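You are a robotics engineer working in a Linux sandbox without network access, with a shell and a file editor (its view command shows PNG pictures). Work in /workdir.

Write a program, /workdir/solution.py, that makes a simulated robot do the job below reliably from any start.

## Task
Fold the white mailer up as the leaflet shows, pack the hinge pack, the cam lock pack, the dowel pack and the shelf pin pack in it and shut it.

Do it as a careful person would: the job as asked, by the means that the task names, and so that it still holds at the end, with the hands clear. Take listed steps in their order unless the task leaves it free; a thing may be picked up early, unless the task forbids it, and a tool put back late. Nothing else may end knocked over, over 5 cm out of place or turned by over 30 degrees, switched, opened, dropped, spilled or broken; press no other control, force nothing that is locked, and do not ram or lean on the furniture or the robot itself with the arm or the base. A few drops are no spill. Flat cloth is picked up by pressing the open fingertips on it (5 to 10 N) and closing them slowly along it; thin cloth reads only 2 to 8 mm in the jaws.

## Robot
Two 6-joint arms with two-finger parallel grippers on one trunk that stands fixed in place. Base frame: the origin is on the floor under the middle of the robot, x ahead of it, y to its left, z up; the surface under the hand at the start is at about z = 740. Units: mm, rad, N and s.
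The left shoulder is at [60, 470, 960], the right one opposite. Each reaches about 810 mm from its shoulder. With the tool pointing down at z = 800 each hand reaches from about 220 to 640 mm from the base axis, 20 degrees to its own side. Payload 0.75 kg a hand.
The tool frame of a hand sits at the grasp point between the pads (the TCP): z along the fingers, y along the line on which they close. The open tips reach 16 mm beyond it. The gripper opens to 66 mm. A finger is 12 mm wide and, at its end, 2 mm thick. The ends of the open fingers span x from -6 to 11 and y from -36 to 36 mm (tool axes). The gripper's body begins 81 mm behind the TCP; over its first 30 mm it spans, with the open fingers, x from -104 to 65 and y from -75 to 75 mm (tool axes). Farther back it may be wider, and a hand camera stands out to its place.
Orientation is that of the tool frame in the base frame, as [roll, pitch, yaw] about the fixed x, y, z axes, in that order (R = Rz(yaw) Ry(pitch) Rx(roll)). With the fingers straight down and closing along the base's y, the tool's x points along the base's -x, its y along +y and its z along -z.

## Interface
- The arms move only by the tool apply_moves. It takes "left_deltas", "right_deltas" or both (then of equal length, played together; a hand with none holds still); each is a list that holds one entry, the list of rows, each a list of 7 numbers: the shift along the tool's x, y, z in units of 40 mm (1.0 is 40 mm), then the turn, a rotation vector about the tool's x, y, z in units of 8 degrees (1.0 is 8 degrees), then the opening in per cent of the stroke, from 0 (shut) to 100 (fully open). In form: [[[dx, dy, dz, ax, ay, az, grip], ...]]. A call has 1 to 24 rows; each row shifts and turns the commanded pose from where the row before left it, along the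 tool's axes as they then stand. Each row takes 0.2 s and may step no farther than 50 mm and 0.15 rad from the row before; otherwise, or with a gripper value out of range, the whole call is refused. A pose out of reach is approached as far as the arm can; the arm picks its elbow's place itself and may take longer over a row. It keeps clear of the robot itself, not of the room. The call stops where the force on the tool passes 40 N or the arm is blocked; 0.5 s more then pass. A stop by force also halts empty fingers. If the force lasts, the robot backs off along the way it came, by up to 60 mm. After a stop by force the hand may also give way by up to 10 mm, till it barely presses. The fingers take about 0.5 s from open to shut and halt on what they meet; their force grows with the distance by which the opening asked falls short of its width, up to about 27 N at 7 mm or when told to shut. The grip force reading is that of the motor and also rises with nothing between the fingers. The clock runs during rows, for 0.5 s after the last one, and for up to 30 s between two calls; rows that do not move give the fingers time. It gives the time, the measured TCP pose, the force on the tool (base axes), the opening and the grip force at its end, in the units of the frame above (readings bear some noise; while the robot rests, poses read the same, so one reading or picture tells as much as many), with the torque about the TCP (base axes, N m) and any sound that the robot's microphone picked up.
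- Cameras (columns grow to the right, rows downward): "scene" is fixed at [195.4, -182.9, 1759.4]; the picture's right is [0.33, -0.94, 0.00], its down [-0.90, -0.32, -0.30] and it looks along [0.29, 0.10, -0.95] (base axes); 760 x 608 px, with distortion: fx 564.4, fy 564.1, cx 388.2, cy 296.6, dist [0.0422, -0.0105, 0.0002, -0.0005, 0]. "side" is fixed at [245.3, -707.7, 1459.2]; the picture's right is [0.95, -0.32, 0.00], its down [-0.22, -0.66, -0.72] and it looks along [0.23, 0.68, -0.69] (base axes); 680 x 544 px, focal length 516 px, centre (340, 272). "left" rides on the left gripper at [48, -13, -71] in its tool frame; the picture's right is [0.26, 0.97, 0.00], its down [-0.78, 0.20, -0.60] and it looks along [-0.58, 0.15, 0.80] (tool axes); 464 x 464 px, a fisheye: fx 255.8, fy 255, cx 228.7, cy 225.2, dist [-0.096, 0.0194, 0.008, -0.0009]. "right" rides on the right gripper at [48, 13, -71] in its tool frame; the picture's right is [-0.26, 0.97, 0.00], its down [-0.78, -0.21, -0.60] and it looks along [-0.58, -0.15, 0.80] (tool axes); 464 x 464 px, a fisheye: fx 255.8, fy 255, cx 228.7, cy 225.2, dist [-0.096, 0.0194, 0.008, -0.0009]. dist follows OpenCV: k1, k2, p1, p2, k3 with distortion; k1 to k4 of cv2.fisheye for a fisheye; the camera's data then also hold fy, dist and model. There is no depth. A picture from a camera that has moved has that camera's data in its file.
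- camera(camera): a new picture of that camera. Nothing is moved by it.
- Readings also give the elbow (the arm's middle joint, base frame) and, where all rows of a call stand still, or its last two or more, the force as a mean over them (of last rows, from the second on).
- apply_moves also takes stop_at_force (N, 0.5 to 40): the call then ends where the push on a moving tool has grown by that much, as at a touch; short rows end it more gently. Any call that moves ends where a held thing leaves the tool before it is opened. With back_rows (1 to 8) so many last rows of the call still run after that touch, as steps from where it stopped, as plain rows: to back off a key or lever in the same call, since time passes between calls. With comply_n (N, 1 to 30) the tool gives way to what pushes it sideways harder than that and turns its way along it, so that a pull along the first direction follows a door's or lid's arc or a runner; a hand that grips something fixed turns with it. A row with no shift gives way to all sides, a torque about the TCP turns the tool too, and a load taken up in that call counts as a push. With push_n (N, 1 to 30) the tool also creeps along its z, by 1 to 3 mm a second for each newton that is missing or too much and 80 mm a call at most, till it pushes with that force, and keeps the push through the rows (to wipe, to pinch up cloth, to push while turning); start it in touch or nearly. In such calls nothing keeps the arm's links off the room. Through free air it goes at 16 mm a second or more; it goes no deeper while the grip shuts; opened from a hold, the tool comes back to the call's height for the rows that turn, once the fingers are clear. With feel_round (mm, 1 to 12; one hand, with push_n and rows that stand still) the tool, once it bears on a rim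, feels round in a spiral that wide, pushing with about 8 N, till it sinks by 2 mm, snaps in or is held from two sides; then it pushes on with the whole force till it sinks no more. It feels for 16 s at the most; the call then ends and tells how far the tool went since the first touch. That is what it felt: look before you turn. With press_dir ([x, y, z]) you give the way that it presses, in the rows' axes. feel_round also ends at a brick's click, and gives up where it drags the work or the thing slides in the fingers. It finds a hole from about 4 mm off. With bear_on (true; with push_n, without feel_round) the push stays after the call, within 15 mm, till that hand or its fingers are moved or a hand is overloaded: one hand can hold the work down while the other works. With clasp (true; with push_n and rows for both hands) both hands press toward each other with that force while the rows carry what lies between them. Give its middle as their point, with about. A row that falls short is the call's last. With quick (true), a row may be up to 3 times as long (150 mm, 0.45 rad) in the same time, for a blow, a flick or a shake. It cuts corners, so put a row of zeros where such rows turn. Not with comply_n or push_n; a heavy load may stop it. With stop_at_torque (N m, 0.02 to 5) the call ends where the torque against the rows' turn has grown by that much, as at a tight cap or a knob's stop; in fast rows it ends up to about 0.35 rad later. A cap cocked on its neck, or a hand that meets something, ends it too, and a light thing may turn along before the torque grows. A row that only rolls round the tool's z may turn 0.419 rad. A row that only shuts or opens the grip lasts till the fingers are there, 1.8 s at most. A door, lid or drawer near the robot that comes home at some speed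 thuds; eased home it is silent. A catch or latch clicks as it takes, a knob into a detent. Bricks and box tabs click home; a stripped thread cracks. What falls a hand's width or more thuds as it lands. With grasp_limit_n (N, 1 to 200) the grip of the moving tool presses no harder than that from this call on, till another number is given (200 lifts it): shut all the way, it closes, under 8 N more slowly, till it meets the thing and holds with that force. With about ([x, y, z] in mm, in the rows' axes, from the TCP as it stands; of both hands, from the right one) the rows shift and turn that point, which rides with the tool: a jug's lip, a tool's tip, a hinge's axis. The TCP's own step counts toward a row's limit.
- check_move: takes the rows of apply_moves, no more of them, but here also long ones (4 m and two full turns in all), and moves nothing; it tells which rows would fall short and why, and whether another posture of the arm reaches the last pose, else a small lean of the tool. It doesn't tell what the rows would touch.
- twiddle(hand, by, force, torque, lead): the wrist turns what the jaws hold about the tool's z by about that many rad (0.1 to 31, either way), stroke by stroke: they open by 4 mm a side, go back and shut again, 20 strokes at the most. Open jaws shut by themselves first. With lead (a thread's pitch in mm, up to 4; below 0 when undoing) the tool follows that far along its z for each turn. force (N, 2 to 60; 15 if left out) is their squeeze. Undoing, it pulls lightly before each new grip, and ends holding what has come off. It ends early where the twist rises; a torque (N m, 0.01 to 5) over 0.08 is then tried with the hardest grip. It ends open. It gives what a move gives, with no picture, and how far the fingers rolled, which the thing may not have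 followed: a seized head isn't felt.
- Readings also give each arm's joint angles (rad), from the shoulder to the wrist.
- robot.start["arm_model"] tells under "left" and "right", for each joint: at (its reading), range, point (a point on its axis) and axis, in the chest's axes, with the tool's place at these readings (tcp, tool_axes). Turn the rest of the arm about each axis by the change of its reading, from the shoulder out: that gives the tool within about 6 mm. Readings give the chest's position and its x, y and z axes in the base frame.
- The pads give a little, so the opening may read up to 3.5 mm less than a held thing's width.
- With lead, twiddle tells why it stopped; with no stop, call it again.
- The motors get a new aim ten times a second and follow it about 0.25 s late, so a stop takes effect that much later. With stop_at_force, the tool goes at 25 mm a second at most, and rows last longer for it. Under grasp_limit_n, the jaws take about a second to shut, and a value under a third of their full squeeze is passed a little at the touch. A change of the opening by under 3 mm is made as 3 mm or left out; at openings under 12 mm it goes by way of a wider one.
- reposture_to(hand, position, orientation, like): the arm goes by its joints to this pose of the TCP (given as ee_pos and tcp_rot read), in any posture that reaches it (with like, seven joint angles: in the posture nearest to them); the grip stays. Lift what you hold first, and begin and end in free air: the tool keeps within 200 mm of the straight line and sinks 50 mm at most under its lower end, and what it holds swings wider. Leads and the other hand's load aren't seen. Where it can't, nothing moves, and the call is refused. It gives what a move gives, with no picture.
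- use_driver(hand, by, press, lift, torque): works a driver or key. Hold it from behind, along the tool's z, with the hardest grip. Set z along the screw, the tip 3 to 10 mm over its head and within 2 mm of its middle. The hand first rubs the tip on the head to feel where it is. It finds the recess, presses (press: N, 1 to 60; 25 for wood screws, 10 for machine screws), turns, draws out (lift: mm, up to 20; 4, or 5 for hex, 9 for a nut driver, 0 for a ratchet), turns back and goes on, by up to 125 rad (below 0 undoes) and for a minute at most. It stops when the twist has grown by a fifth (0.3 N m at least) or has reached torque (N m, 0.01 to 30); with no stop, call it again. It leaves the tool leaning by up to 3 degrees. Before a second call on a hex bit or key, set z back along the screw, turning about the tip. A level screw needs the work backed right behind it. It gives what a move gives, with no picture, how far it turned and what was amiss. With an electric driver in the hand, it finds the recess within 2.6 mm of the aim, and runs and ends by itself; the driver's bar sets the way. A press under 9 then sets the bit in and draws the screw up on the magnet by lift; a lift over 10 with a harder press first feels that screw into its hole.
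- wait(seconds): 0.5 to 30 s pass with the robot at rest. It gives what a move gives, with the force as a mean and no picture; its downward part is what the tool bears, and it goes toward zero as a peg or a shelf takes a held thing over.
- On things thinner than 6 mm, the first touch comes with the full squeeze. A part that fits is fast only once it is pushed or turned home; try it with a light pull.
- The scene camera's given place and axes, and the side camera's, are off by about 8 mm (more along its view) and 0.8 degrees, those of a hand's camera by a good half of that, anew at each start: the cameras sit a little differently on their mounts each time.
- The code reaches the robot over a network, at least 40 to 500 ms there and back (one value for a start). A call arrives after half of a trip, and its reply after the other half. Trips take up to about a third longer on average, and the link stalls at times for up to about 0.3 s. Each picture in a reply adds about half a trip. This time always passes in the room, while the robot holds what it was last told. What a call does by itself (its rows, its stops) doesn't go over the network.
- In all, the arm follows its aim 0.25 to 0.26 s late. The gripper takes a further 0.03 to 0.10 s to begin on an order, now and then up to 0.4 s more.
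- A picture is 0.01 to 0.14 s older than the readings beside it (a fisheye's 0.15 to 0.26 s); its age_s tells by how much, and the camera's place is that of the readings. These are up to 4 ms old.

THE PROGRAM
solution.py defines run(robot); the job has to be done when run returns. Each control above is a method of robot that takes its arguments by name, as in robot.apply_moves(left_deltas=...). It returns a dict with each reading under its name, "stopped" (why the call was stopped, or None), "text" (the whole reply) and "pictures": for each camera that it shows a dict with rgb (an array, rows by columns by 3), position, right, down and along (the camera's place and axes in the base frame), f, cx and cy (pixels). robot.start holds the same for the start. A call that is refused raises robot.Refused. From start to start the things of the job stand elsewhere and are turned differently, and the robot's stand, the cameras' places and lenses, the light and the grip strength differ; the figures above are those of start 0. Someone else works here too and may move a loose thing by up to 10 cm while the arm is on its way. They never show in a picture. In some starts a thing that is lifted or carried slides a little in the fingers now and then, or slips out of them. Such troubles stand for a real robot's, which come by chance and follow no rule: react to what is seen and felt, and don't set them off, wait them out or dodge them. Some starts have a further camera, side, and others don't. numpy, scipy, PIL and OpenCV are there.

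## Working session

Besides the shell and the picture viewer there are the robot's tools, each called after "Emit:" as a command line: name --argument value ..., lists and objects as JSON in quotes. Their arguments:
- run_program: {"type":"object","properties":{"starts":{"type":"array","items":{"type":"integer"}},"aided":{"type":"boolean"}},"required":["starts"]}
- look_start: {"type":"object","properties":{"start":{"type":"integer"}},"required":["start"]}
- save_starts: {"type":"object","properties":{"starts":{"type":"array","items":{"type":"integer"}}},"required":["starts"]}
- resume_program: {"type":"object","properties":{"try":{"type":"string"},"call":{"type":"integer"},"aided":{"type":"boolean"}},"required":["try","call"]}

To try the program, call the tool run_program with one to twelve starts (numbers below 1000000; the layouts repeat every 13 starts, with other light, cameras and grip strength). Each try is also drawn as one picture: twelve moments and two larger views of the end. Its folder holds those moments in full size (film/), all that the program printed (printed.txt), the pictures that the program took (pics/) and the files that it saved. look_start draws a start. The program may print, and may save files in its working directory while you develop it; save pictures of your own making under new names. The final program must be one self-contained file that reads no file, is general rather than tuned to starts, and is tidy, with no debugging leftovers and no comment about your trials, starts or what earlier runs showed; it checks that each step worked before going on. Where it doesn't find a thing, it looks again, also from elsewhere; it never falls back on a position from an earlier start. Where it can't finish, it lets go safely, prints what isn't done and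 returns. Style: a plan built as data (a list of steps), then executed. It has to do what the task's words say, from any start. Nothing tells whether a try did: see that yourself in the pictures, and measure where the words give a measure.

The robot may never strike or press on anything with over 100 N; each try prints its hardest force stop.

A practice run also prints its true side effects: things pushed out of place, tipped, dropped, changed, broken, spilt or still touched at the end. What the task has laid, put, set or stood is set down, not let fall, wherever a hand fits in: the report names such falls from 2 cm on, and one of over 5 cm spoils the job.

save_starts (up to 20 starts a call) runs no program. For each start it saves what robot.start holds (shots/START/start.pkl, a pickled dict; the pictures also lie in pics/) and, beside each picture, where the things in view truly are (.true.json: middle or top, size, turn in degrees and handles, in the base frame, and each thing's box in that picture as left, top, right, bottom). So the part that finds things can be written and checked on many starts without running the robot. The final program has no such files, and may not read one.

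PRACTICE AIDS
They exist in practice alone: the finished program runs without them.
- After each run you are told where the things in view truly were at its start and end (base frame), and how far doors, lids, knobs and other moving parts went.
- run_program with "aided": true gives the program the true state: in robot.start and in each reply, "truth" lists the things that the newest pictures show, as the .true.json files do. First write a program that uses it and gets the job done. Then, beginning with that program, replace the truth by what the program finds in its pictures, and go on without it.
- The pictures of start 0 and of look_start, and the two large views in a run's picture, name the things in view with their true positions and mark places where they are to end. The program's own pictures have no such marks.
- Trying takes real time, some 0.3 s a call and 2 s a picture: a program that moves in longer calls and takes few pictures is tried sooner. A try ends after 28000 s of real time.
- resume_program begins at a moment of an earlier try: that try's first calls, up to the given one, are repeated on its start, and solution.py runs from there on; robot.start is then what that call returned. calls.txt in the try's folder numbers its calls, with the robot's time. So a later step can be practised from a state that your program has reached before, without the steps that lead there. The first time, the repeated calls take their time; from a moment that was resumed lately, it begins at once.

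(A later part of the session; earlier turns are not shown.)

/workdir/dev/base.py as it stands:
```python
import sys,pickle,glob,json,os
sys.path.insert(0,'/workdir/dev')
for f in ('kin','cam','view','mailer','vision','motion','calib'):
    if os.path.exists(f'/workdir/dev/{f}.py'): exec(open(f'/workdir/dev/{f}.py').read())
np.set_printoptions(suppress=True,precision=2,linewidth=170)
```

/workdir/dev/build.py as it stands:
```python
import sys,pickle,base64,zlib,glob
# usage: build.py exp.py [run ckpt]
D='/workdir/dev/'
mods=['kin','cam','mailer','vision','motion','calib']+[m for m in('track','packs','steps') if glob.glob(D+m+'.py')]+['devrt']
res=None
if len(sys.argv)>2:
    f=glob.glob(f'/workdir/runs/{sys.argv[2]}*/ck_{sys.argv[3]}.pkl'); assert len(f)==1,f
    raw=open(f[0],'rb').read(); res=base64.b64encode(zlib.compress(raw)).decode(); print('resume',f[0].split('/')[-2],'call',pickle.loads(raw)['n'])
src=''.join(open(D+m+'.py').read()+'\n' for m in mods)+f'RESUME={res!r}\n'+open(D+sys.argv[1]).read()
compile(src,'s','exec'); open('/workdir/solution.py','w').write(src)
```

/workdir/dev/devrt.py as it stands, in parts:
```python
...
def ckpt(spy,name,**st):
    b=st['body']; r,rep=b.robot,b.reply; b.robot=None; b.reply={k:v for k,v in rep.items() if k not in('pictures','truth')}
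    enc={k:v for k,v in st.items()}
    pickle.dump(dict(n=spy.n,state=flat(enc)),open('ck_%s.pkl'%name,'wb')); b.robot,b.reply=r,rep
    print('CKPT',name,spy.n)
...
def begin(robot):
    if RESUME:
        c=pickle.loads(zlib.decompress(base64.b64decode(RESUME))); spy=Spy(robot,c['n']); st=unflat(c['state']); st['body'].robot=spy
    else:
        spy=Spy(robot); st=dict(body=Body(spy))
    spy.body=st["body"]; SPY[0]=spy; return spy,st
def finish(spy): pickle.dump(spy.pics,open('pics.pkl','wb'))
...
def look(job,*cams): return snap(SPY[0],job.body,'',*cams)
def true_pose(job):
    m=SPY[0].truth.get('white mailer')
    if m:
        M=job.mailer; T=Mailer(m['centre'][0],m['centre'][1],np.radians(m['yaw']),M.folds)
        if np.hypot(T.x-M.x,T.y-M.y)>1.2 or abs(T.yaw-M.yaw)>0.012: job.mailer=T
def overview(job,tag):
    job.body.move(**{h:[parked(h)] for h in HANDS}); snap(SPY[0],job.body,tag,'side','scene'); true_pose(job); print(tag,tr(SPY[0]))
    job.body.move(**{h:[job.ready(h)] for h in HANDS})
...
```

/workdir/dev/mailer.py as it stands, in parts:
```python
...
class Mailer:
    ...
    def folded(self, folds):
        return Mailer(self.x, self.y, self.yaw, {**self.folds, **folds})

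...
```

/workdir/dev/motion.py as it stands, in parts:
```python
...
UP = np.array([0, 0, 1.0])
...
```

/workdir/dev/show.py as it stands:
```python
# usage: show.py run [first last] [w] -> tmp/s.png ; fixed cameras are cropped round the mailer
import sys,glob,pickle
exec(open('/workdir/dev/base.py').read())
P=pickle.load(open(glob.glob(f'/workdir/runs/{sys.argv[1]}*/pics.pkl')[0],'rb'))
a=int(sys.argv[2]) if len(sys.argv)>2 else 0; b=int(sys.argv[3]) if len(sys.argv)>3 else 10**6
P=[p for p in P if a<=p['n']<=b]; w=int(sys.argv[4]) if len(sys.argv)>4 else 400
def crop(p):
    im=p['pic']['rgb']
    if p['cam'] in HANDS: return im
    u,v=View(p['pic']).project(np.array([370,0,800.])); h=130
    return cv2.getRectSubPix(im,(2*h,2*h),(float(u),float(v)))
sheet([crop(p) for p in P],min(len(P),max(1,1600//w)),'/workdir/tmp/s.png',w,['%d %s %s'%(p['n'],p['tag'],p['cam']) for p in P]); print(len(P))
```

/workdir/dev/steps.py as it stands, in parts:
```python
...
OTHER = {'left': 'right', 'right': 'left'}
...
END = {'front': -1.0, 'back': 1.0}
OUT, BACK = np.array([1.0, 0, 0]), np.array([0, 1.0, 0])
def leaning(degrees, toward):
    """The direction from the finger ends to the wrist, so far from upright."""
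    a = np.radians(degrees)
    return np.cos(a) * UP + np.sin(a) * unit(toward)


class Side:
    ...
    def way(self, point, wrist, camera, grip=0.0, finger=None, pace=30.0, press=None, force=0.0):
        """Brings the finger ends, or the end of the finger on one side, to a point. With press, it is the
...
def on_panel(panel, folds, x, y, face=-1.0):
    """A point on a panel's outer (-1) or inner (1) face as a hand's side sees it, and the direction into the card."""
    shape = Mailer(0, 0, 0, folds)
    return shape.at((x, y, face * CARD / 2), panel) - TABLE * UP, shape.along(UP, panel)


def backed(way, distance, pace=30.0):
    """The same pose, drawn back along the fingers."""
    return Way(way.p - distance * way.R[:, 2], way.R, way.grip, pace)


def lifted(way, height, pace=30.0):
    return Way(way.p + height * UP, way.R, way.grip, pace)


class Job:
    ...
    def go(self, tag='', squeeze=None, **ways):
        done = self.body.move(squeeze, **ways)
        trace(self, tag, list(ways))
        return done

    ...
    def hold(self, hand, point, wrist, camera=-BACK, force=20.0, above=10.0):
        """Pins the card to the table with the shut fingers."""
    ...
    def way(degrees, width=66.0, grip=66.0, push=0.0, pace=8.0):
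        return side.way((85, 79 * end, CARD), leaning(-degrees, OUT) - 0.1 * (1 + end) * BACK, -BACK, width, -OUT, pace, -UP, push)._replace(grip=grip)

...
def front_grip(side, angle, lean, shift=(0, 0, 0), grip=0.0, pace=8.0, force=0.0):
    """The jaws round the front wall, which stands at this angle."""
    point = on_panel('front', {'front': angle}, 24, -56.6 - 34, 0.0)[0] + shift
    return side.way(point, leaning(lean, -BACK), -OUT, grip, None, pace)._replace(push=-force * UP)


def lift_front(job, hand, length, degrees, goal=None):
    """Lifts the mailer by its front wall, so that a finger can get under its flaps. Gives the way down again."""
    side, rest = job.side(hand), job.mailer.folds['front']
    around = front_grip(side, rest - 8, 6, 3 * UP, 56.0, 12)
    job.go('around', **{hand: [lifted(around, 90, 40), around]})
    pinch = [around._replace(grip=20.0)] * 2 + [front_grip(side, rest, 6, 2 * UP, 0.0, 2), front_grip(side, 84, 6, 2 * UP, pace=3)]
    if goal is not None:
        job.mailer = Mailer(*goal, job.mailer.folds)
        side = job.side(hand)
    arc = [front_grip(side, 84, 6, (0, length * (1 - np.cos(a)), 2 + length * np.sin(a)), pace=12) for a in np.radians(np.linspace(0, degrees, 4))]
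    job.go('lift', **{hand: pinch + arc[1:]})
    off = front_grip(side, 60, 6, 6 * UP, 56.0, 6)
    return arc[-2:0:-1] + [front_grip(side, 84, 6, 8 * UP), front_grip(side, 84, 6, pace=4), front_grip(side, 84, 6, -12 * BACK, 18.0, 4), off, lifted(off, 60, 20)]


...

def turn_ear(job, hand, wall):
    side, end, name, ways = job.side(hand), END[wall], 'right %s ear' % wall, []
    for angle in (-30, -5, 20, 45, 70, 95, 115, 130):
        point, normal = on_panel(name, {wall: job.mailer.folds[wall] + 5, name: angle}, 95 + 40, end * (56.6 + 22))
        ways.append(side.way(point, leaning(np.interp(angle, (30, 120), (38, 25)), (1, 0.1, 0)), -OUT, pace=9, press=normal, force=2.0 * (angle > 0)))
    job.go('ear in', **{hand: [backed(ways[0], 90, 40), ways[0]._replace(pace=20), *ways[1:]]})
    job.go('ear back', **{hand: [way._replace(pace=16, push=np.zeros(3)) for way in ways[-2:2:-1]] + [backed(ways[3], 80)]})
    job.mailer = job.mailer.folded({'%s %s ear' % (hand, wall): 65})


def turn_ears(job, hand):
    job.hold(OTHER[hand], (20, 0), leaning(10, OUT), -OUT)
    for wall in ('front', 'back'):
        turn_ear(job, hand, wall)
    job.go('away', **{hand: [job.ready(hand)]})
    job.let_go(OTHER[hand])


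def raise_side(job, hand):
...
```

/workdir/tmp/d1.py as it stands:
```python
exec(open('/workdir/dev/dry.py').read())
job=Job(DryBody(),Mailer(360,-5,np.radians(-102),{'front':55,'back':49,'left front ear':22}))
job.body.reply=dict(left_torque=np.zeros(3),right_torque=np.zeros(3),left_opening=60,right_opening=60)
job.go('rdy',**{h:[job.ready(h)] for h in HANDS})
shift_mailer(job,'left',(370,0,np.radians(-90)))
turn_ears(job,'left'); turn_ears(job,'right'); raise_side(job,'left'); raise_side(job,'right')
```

Emit:
resume_program --try "033_start0" --call 116 --aided true

```text
start 0: the program ran to its end; ended at 586 s after 33 calls; force stops 1, the hardest at 40 N; side effects: none; picture: runs/034_start0/film.png
truly, at the start (base frame, mm): white mailer middle [339.0, -84.0, 741.0], turned -121.0 degrees; hinge pack middle [683.0, 164.0, 751.0], turned 13.0 degrees; white mailer inside top [342.0, -86.0, 743.0], turned -121.0 degrees; cam lock pack middle [479.0, 331.0, 749.0], turned 121.0 degrees; dowel pack middle [385.0, -405.0, 749.0], turned -13.0 degrees; shelf pin pack middle [567.0, -364.0, 748.0], turned 8.0 degrees; white mailer left front ear middle [329.0, 62.0, 741.0], turned to -0.0 degrees (shut 90.0, open 0.0); white mailer left outer wall middle [406.0, 25.0, 741.0], turned to -0.0 degrees (shut 90.0, open 0.0); white mailer left wall top middle [423.0, 53.0, 741.0], turned to 0.0 degrees (shut 90.0, open 0.0); white mailer left inner wall middle [440.0, 81.0, 741.0], turned to 0.0 degrees (shut 90.0, open 0.0); white mailer front wall middle [266.0, -39.0, 741.0], turned to 0.0 degrees (shut 90.0, open 0.0); white mailer right back ear middle [348.0, -231.0, 741.0], turned to 0.0 degrees (shut 90.0, open 0.0); white mailer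 left back ear middle [474.0, -26.0, 741.0], turned to 0.0 degrees (shut 90.0, open 0.0); white mailer right outer wall middle [272.0, -193.0, 741.0], turned to -0.0 degrees (shut 90.0, open 0.0); white mailer right lid wing middle [428.0, -266.0, 741.0], turned to 0.0 degrees (shut 90.0, open 0.0); white mailer back wall middle [412.0, -129.0, 741.0], turned to -0.0 degrees (shut 90.0, open 0.0)
truly, at the end (base frame, mm): white mailer middle [427.0, 41.0, 741.0], turned -85.0 degrees; hinge pack middle [683.0, 164.0, 751.0], turned 13.0 degrees; white mailer inside top [431.0, 41.0, 743.0], turned -85.0 degrees; cam lock pack middle [479.0, 331.0, 749.0], turned 121.0 degrees; dowel pack middle [385.0, -405.0, 749.0], turned -13.0 degrees; shelf pin pack middle [567.0, -364.0, 748.0], turned 8.0 degrees; white mailer left inner wall middle [410.0, 233.0, 742.0], turned to -0.0 degrees (shut 90.0, open 0.0); white mailer right inner wall middle [445.0, -152.0, 742.0], turned to 0.0 degrees (shut 90.0, open 0.0); white mailer left wall top middle [413.0, 201.0, 742.0], turned to 0.0 degrees (shut 90.0, open 0.0); white mailer right wall top middle [442.0, -120.0, 742.0], turned to 0.1 degrees (shut 90.0, open 0.0); white mailer left front ear middle [361.0, 140.0, 778.0], turned to 66.1 degrees (shut 90.0, open 0.0); white mailer right front ear middle [364.0, -85.0, 763.0], turned to 1.3 degrees (shut 90.0, open 0.0); white mailer left outer wall middle [416.0, 168.0, 742.0], turned to 0.0 degrees (shut 90.0, open 0.0); white mailer right outer wall middle [439.0, -87.0, 742.0], turned to 0.0 degrees (shut 90.0, open 0.0); white mailer left back ear middle [479.0, 151.0, 777.0], turned to 64.3 degrees (shut 90.0, open 0.0); white mailer right back ear middle [514.0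, -72.0, 761.0], turned to 0.8 degrees (shut 90.0, open 0.0)
truly, parts that move: white mailer left front ear turns from 90 (shut) to 0 (open) degrees: -0 at the start, -0 to 132.6 on the way, 66.1 at the end; white mailer left outer wall turns from 90 (shut) to 0 (open) degrees: -0 at the start, -0 to 0.4 on the way, 0 at the end; white mailer left wall top turns from 90 (shut) to 0 (open) degrees: 0 at the start, 0 to 0.3 on the way, 0 at the end; white mailer left inner wall turns from 90 (shut) to 0 (open) degrees: 0 at the start, 0 to 0 on the way, -0 at the end; white mailer front wall turns from 90 (shut) to 0 (open) degrees: 0 at the start, 0 to 72.7 on the way, 50 at the end; white mailer right back ear turns from 90 (shut) to 0 (open) degrees: 0 at the start, 0 to 0.9 on the way, 0.8 at the end; white mailer left back ear turns from 90 (shut) to 0 (open) degrees: 0 at the start, 0 to 129.3 on the way, 64.3 at the end; white mailer right outer wall turns from 90 (shut) to 0 (open) degrees: -0 at the start, -0 to 0.5 on the way, 0 at the end
 rfe=1
119 lift | l [-22.7 -58.5  52. ] e[ 1.3  0.5 -0.9] F[ 0.9 -0.6 -1.8] o2  M[371.0, -4.0, 752.0] -90.0 t11 bw=46 fw=73 lfe=22 rfe=1
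121 lower | l [-250.2  -28.4  150. ] e[-0.2  1.6 -0. ] F[ 1.9  2.9 -0.8] o0  M[381.0, -3.0, 741.0] -91.0 t0 lfe=22 rfe=1
sq M[381.0, -3.0, 741.0] -91.0 t0 lfe=22 rfe=1
CKPT sq 125
126 hold | r [21.5 -0.1  2.5] e[ 1.5 -0.1 -1.1] F[ 1.6  0.4 22. ] o0  M[381.0, -3.0, 741.0] -91.0 t0 bw=46 fw=54 lfe=22 rbe=1 rfe=1
129 ear in | l [-72.1 -40.8  33.1] e[ 1.2 -2.6 -4.4] F[-5.4 -3.6  1.3] o0  M[381.0, -3.0, 741.0] -91.0 t0 bw=46 fw=51 lfe=133 rbe=1 rfe=1
130 ear back | l [-174.4  -41.    95.2] e[ 0.1  1.5 -1.9] F[ 2.9  3.1 -3.7] o0  M[381.0, -3.0, 741.0] -91.0 t0 bw=46 fw=51 lfe=67 rbe=1 rfe=1
132 ear in | l [-73.3  46.5  37. ] e[-0.   4.4 -2.2] F[-4.8 -5.7  1.3] o0  M[381.0, -3.0, 741.0] -91.0 t0 bw=45 fw=51 lbe=129 lfe=67 rbe=1 rfe=1
133 ear back | l [-172.7   56.2   95.7] e[ 1.9  1.1 -2.3] F[ 1.7  5.5 -1.6] o0  M[381.0, -3.0, 741.0] -91.0 t0 bw=45 fw=51 lbe=65 rbe=1 rfe=1
134 away | l [-250.5  -28.3  148.9] e[-0.5  1.7 -1.1] F[ 2.8  4.5 -0.2] o0  M[381.0, -3.0, 741.0] -91.0 t0 bw=45 fw=51 lbe=65 lfe=67 rbe=1 rfe=1
135 let go | r [250.1 -28.4 149.9] e[ 0.1  1.6 -0.1] F[-2.5  4.1 -0.8] o0  M[381.0, -3.0, 741.0] -91.0 t0 lbe=65 lfe=67 rbe=1 rfe=1
137 hold | l [-20.5   2.2   2.6] e[-0.5  2.2 -1.1] F[-1.5 -0.8 26.5] o0  M[381.0, -3.0, 741.0] -91.0 t0 bw=45 fw=51 lbe=65 lfe=67 rbe=1 rfe=1
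   [138] ['stopped in row 23 (left hand): the force on the tool passed its limit at 40 N (the readings are from after the stop); the commanded pose is now the measured one']
138 ear in | r [139.6 -98.5   6.6] e[0. 0. 0.] F[-1.9  2.3 -3.4] o0  M[389.0, 2.0, 741.0] -91.0 t0 bw=44 fw=38 lbe=64 lfe=66 rfe=-2
140 ear back | r [177.5 -41.6  99.8] e[2.9 0.9 2.7] F[-2.7  3.  -2.7] o0  M[428.0, 40.0, 741.0] -85.0 t0 bw=44 fw=50 lbe=64 lfe=66 rbe=1 rfe=1
142 ear in | r [75.2 44.1 43.5] e[1.9 2.  4.3] F[ 4.3 -4.8  1.1] o0  M[428.0, 40.0, 741.0] -85.0 t0 bw=44 fw=50 lbe=64 lfe=66 rbe=1 rfe=1
143 ear back | r [177.   55.  100.5] e[ 2.4 -0.   2.6] F[-2.5  4.6 -1.7] o0  M[428.0, 40.0, 741.0] -85.0 t0 bw=44 fw=50 lbe=64 lfe=66 rbe=1 rfe=1
144 away | r [253.  -29.7 152.4] e[3.  0.3 2.4] F[-1.8  4.2 -0.5] o0  M[428.0, 40.0, 741.0] -85.0 t0 bw=44 fw=50 lbe=64 lfe=66 rbe=1 rfe=1
145 let go | l [-248.4  -31.1  149.7] e[ 1.6 -1.1 -0.3] F[ 2.5  4.4 -0.5] o0  M[427.0, 41.0, 741.0] -85.0 t0 lbe=64 lfe=66 rfe=1
ears M[427.0, 41.0, 741.0] -85.0 t0 lbe=64 lfe=66
CKPT ears 149
```

```bash
cd /workdir/dev; python3 - <<'E'
s=open('steps.py').read()
a=s.index("def turn_ear("); b=s.index("def turn_ears(")
s=s[:a]+'''def turn_ear(job, hand, wall):
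    side, end, name, ways = job.side(hand), END[wall], 'right %s ear' % wall, []
    for angle in (0, 22, 45, 70, 95, 115, 135):
        point, normal = on_panel(name, {wall: job.mailer.folds[wall] + 5, name: angle}, 95 + 40, end * (56.6 + 22))
        ways.append(side.way(point, leaning(np.interp(angle, (30, 120), (38, 25)), OUT), -OUT, pace=9, press=normal, force=2.0))
    behind = side.way((138, 114 * end, 18), leaning(38, OUT), -OUT, pace=20)
    job.go('ear in', **{hand: [backed(behind, 90, 40), behind, *ways]})
    job.go('ear back', **{hand: [way._replace(pace=16, push=np.zeros(3)) for way in ways[-2:1:-1]] + [backed(ways[2], 80)]})
    job.mailer = job.mailer.folded({'%s %s ear' % (hand, wall): 65})


'''+s[b:]
s=s.replace("job.hold(OTHER[hand], (20, 0), leaning(10, OUT), -OUT)","job.hold(OTHER[hand], (20, 0), leaning(10, OUT), -OUT, 15)")
s=s.replace("""    off = front_grip(side, 60, 6, 6 * UP, 56.0, 6)
    return arc[-2:0:-1] + [front_grip(side, 84, 6, 8 * UP), front_grip(side, 84, 6, pace=4), front_grip(side, 84, 6, -12 * BACK, 18.0, 4), off, lifted(off, 60, 20)]""",
"""    off = front_grip(side, 58, 6, 6 * UP, 56.0, 6)
    return arc[-2:0:-1] + [front_grip(side, 84, 6, (0, -6, 8)), front_grip(side, 84, 6, -10 * BACK, pace=3), front_grip(side, 84, 6, -20 * BACK, 18.0, 4), off, lifted(off, 60, 20)]""")
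open('steps.py','w').write(s)
E
python3 ../tmp/d1.py | grep "ear "
cat > exp18.py <<'E'
def run(robot):
    spy,st=begin(robot); b=st['body']; job=Job(b,st['M'].folded({'front':54,'back':46}))
    try:
        turn_ears(job,'left'); look(job,'left'); true_pose(job); turn_ears(job,'right')
        overview(job,'ears'); ckpt(spy,'ears',body=b,M=job.mailer)
        raise_side(job,'left'); overview(job,'lside'); ckpt(spy,'lside',body=b,M=job.mailer)
    finally: finish(spy)
E
python3 build.py exp18.py 034 sq
```

```text
ear in       l rows  71 room 0.47(j4) step 0.08 table  29 plat  -1 hands  25 body - fingers 0 left front ear
ear back     l rows  20 room 0.47(j4) step 0.12 table  49 plat  66 hands  33 body - fingers 3 left front ear
ear in       l rows  40 room 0.45(j1) step 0.14 table  28 plat  98 hands  25 body 10 left wing fingers 0 left back ear
ear back     l rows  16 room 0.57(j1) step 0.07 table  50 plat 138 hands  33 body 29 left wing fingers -
ear in       r rows  71 room 0.47(j4) step 0.08 table  29 plat  -1 hands  25 body - fingers 0 right front ear
ear back     r rows  20 room 0.47(j4) step 0.12 table  49 plat  66 hands  33 body - fingers -
ear in       r rows  40 room 0.45(j1) step 0.14 table  28 plat  98 hands  25 body 10 right wing fingers 0 right back ear
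ear back     r rows  16 room 0.57(j1) step 0.07 table  50 plat 138 hands  33 body 29 right wing fingers -
resume 034_start0 call 125
```

Emit:
resume_program --try "034_start0" --call 125 --aided true

```text
start 0: the program ran to its end; ended at 644 s after 43 calls; force stops 0; side effects: none; picture: runs/035_start0/film.png
truly, at the start (base frame, mm): white mailer middle [339.0, -84.0, 741.0], turned -121.0 degrees; hinge pack middle [683.0, 164.0, 751.0], turned 13.0 degrees; white mailer inside top [342.0, -86.0, 743.0], turned -121.0 degrees; cam lock pack middle [479.0, 331.0, 749.0], turned 121.0 degrees; dowel pack middle [385.0, -405.0, 749.0], turned -13.0 degrees; shelf pin pack middle [567.0, -364.0, 748.0], turned 8.0 degrees; white mailer left front ear middle [329.0, 62.0, 741.0], turned to -0.0 degrees (shut 90.0, open 0.0); white mailer left outer wall middle [406.0, 25.0, 741.0], turned to -0.0 degrees (shut 90.0, open 0.0); white mailer left wall top middle [423.0, 53.0, 741.0], turned to 0.0 degrees (shut 90.0, open 0.0); white mailer left inner wall middle [440.0, 81.0, 741.0], turned to 0.0 degrees (shut 90.0, open 0.0); white mailer front wall middle [266.0, -39.0, 741.0], turned to 0.0 degrees (shut 90.0, open 0.0); white mailer right back ear middle [348.0, -231.0, 741.0], turned to 0.0 degrees (shut 90.0, open 0.0); white mailer left back ear middle [474.0, -26.0, 741.0], turned to 0.0 degrees (shut 90.0, open 0.0); white mailer right outer wall middle [272.0, -193.0, 741.0], turned to -0.0 degrees (shut 90.0, open 0.0); white mailer right lid wing middle [428.0, -266.0, 741.0], turned to 0.0 degrees (shut 90.0, open 0.0); white mailer back wall middle [412.0, -129.0, 741.0], turned to -0.0 degrees (shut 90.0, open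 0.0)
truly, at the end (base frame, mm): white mailer middle [387.0, -3.0, 741.0], turned -90.0 degrees; hinge pack middle [683.0, 164.0, 751.0], turned 13.0 degrees; white mailer inside top [391.0, -3.0, 743.0], turned -90.0 degrees; cam lock pack middle [479.0, 331.0, 749.0], turned 121.0 degrees; dowel pack middle [385.0, -405.0, 749.0], turned -13.0 degrees; shelf pin pack middle [567.0, -364.0, 748.0], turned 8.0 degrees; white mailer left inner wall middle [386.0, 158.0, 813.0], turned to 1.4 degrees (shut 90.0, open 0.0); white mailer left wall top middle [386.0, 138.0, 788.0], turned to 1.4 degrees (shut 90.0, open 0.0); white mailer right inner wall middle [388.0, -196.0, 743.0], turned to -0.0 degrees (shut 90.0, open 0.0); white mailer right wall top middle [388.0, -164.0, 742.0], turned to 0.0 degrees (shut 90.0, open 0.0); white mailer left outer wall middle [387.0, 115.0, 763.0], turned to 47.6 degrees (shut 90.0, open 0.0); white mailer right front ear middle [332.0, -106.0, 778.0], turned to 70.2 degrees (shut 90.0, open 0.0); white mailer left front ear middle [331.0, 101.0, 778.0], turned to 68.8 degrees (shut 90.0, open 0.0); white mailer right outer wall middle [388.0, -131.0, 742.0], turned to 0.7 degrees (shut 90.0, open 0.0); white mailer left back ear middle [447.0, 102.0, 778.0], turned to 66.8 degrees (shut 90.0, open 0.0); white mailer right back ear middle [448.0, -109.0, 777.0], turned to 63.0 degrees (shut 90.0, open 0.0)
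truly, parts that move: white mailer left front ear turns from 90 (shut) to 0 (open) degrees: -0 at the start, -0 to 135.6 on the way, 68.8 at the end; white mailer left outer wall turns from 90 (shut) to 0 (open) degrees: -0 at the start, -0 to 99.4 on the way, 47.6 at the end; white mailer left wall top turns from 90 (shut) to 0 (open) degrees: 0 at the start, 0 to 7.4 on the way, 1.4 at the end; white mailer left inner wall turns from 90 (shut) to 0 (open) degrees: 0 at the start, 0 to 6.4 on the way, 1.4 at the end; white mailer front wall turns from 90 (shut) to 0 (open) degrees: 0 at the start, 0 to 72.7 on the way, 51.5 at the end; white mailer right back ear turns from 90 (shut) to 0 (open) degrees: 0 at the start, 0 to 126.4 on the way, 63 at the end; white mailer left back ear turns from 90 (shut) to 0 (open) degrees: 0 at the start, 0 to 133.1 on the way, 66.8 at the end; white mailer right outer wall turns from 90 (shut) to 0 (open) degrees: -0 at the start, -0 to 0.9 on the way, 0.7 at the end
M[385.0, 0.0, 741.0] -90.0 t0 bw=46 fw=48 lbe=67 lfe=69 low=1 rbe=126 rfe=70 rlw=1 row=1
144 ear back | r [174.6  52.1  96.4] e[-0.2 -0.  -1.8] F[-2.8  4.1 -1.8] o0  M[385.0, 0.0, 741.0] -90.0 t0 bw=46 fw=48 lbe=67 lfe=69 low=1 rbe=63 rlw=1 row=1
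145 away | r [250.1 -29.4 150.5] e[0.1 0.6 0.5] F[-3.   4.2 -0.6] o0  M[385.0, 0.0, 741.0] -90.0 t0 bw=46 fw=48 lbe=67 lfe=69 low=1 rbe=63 rfe=70 row=1
146 let go | l [-249.6  -28.7  148. ] e[ 0.4  1.3 -2. ] F[ 2.9  3.6 -0.2] o0  M[386.0, -1.0, 741.0] -90.0 t0 lbe=67 lfe=69 low=1 rbe=63 rfe=70 row=1
ears M[386.0, -1.0, 741.0] -90.0 t0 lfe=69 low=1 rfe=70 row=1
CKPT ears 150
152 around | r [ 24.  -81.6  30.4] e[ 0.  -1.4  1.5] F[-0.3  0.1  2.1] o56  M[386.0, -1.0, 741.0] -90.0 t0 bw=46 fw=48 lfe=69 low=1 rbe=63 rfe=70 row=1
153 lift | r [ 22.9 -54.4  75.2] e[-1.1 -1.  -0.7] F[-0.8  0.2 -3. ] o2  M[390.0, 0.0, 759.0] -90.0 t18 bw=46 fw=66 lfe=69 rbe=63 rfe=70
154 under | l [-186.8   -7.2   26.3] e[-3.2  2.8 -3.9] F[-0.6 -3.3  2.3] o60  M[390.0, 0.0, 760.0] -90.0 t19 bw=46 fw=65 lbe=66 lfe=69 rbe=63 rfe=70
155 lower | r [ 24.8 -76.1  94.2] e[ 0.8 -1.5 -2.1] F[ 0.1 -0.5 -3.2] o56  M[388.0, -2.0, 747.0] -90.0 t6 fw=54 lbe=66 lfe=69 liw=1 low=2 lwt=2 rbe=63 rfe=70
157 hold | r [25.8 -0.5  2.1] e[ 0.8 -0.5 -1.1] F[-4.1  3.  20.4] o0  M[387.0, -3.0, 741.0] -90.0 t0 bw=45 fw=54 lbe=66 lfe=69 liw=2 low=4 lwt=2 rbe=63 rfe=70 row=1
158 side up | l [-169.4   -5.8   79.1] e[1.4 4.2 2.9] F[-0.3  0.8 -4.5] o60  M[387.0, -3.0, 741.0] -90.0 t0 bw=45 fw=54 lbe=66 lfe=68 liw=6 low=26 lwt=7 rbe=63 rfe=70 row=1
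159 side up | l [-131.7   -7.9  116.3] e[2.3 2.1 2.3] F[-1.3 -1.  -4.5] o60  M[387.0, -3.0, 741.0] -90.0 t0 bw=45 fw=54 lbe=66 lfe=68 liw=6 low=56 lwt=7 rbe=63 rfe=70 row=1
160 side up | l [-81.6 -10.9 127.6] e[ 1.7 -0.9 -0.8] F[-3.4 -2.9  0.8] o60  M[387.0, -3.0, 741.0] -90.0 t0 bw=45 fw=52 lbe=86 lfe=86 liw=6 low=85 lwt=7 rbe=63 rfe=70 row=1
161 side up | l [-56.  -10.1 122.6] e[ 0.8 -0.1 -2.6] F[-4.6 -3.3  1.4] o60  M[387.0, -3.0, 741.0] -90.0 t0 bw=45 fw=52 lbe=103 lfe=105 liw=6 low=99 lwt=7 rbe=63 rfe=70 row=1
163 side ease | l [-251.   -27.7  148.7] e[-1.   2.3 -1.3] F[ 1.6  4.4 -0.2] o0  M[387.0, -3.0, 741.0] -90.0 t0 bw=45 fw=52 lbe=67 lfe=69 liw=1 low=48 rbe=63 rfe=70 row=1
164 let go | r [249.1 -29.4 150.8] e[-0.9  0.6  0.8] F[-2.5  4.  -0.6] o0  M[387.0, -3.0, 741.0] -90.0 t0 lbe=67 lfe=69 liw=1 low=48 lwt=1 rbe=63 rfe=70 row=1
lside M[387.0, -3.0, 741.0] -90.0 t0 lfe=69 liw=1 low=48 lwt=1 rfe=70 row=1
CKPT lside 168
```

```bash
cd /workdir; python3 dev/show.py 035 146 170 520
```

```text
6
```

View /workdir/tmp/s.png

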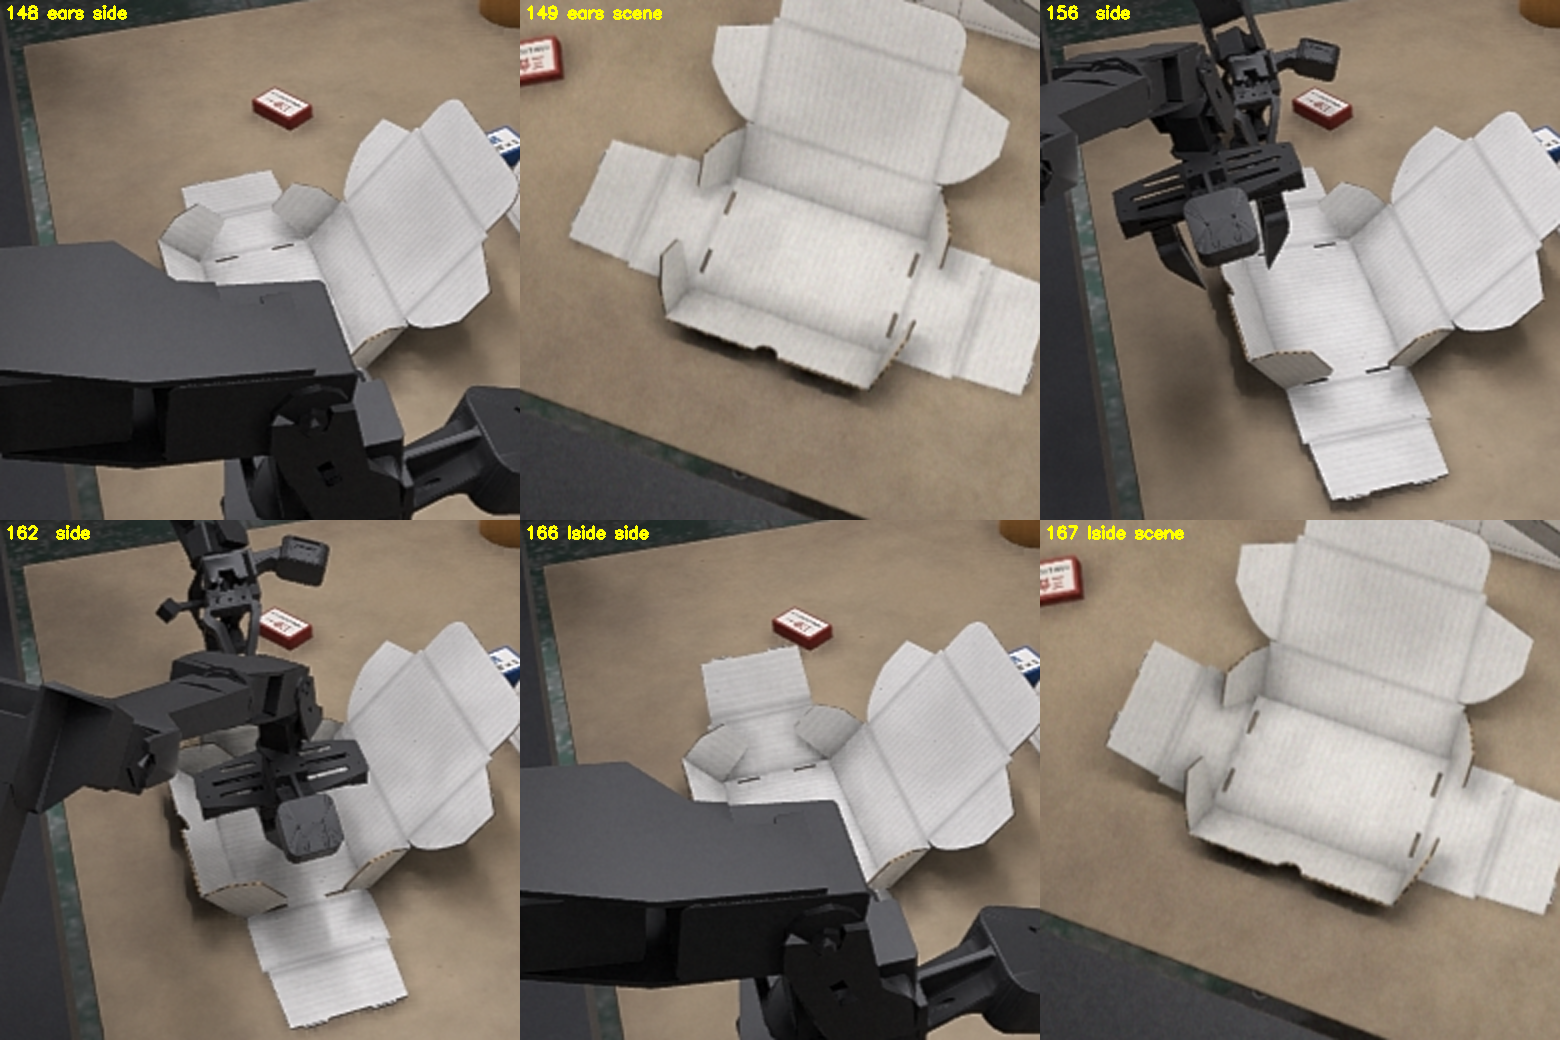

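```bash
cd /workdir; ls; ls dev runs; wc -l dev/*.py
```

```text
dev
pics
runs
shots
solution.py
start0
tmp
dev:
base.py
build.py
calib.py
cam.py
devrt.py
dry.py
exp1.py
exp10.py
exp11.py
exp12.py
exp13.py
exp14.py
exp15.py
exp16.py
exp17.py
exp18.py
exp2.py
exp3.py
exp4.py
exp5.py
exp6.py
exp7.py
exp8.py
exp9.py
fit0.py
kin.py
mailer.py
mot0.py
motion.py
show.py
steps.py
view.py
vision.py

runs:
002_start4
003_start4
003_start9
004_start4
005_start4
006_start4
007_start4
008_start4
009_start4
010_start4
011_start4
012_start4
013_start4
014_start0
015_start0
016_start0
017_start0
018_start0
019_start0
020_start0
021_start0
022_start0
023_start0
024_start0
025_start0
026_start0
027_start0
028_start0
029_start0
030_start0
031_start0
032_start0
033_start0
034_start0
035_start0
    5 dev/base.py
   10 dev/build.py
  112 dev/calib.py
   50 dev/cam.py
   72 dev/devrt.py
   98 dev/dry.py
   21 dev/exp1.py
    6 dev/exp10.py
   19 dev/exp11.py
   27 dev/exp12.py
   22 dev/exp13.py
    8 dev/exp14.py
   27 dev/exp15.py
   24 dev/exp16.py
    6 dev/exp17.py
    7 dev/exp18.py
   18 dev/exp2.py
   19 dev/exp3.py
   23 dev/exp4.py
   24 dev/exp5.py
   22 dev/exp6.py
   27 dev/exp7.py
   10 dev/exp8.py
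   10 dev/exp9.py
   60 dev/fit0.py
  101 dev/kin.py
   88 dev/mailer.py
   31 dev/mot0.py
  174 dev/motion.py
   12 dev/show.py
  234 dev/steps.py
   11 dev/view.py
  132 dev/vision.py
 1510 total
```

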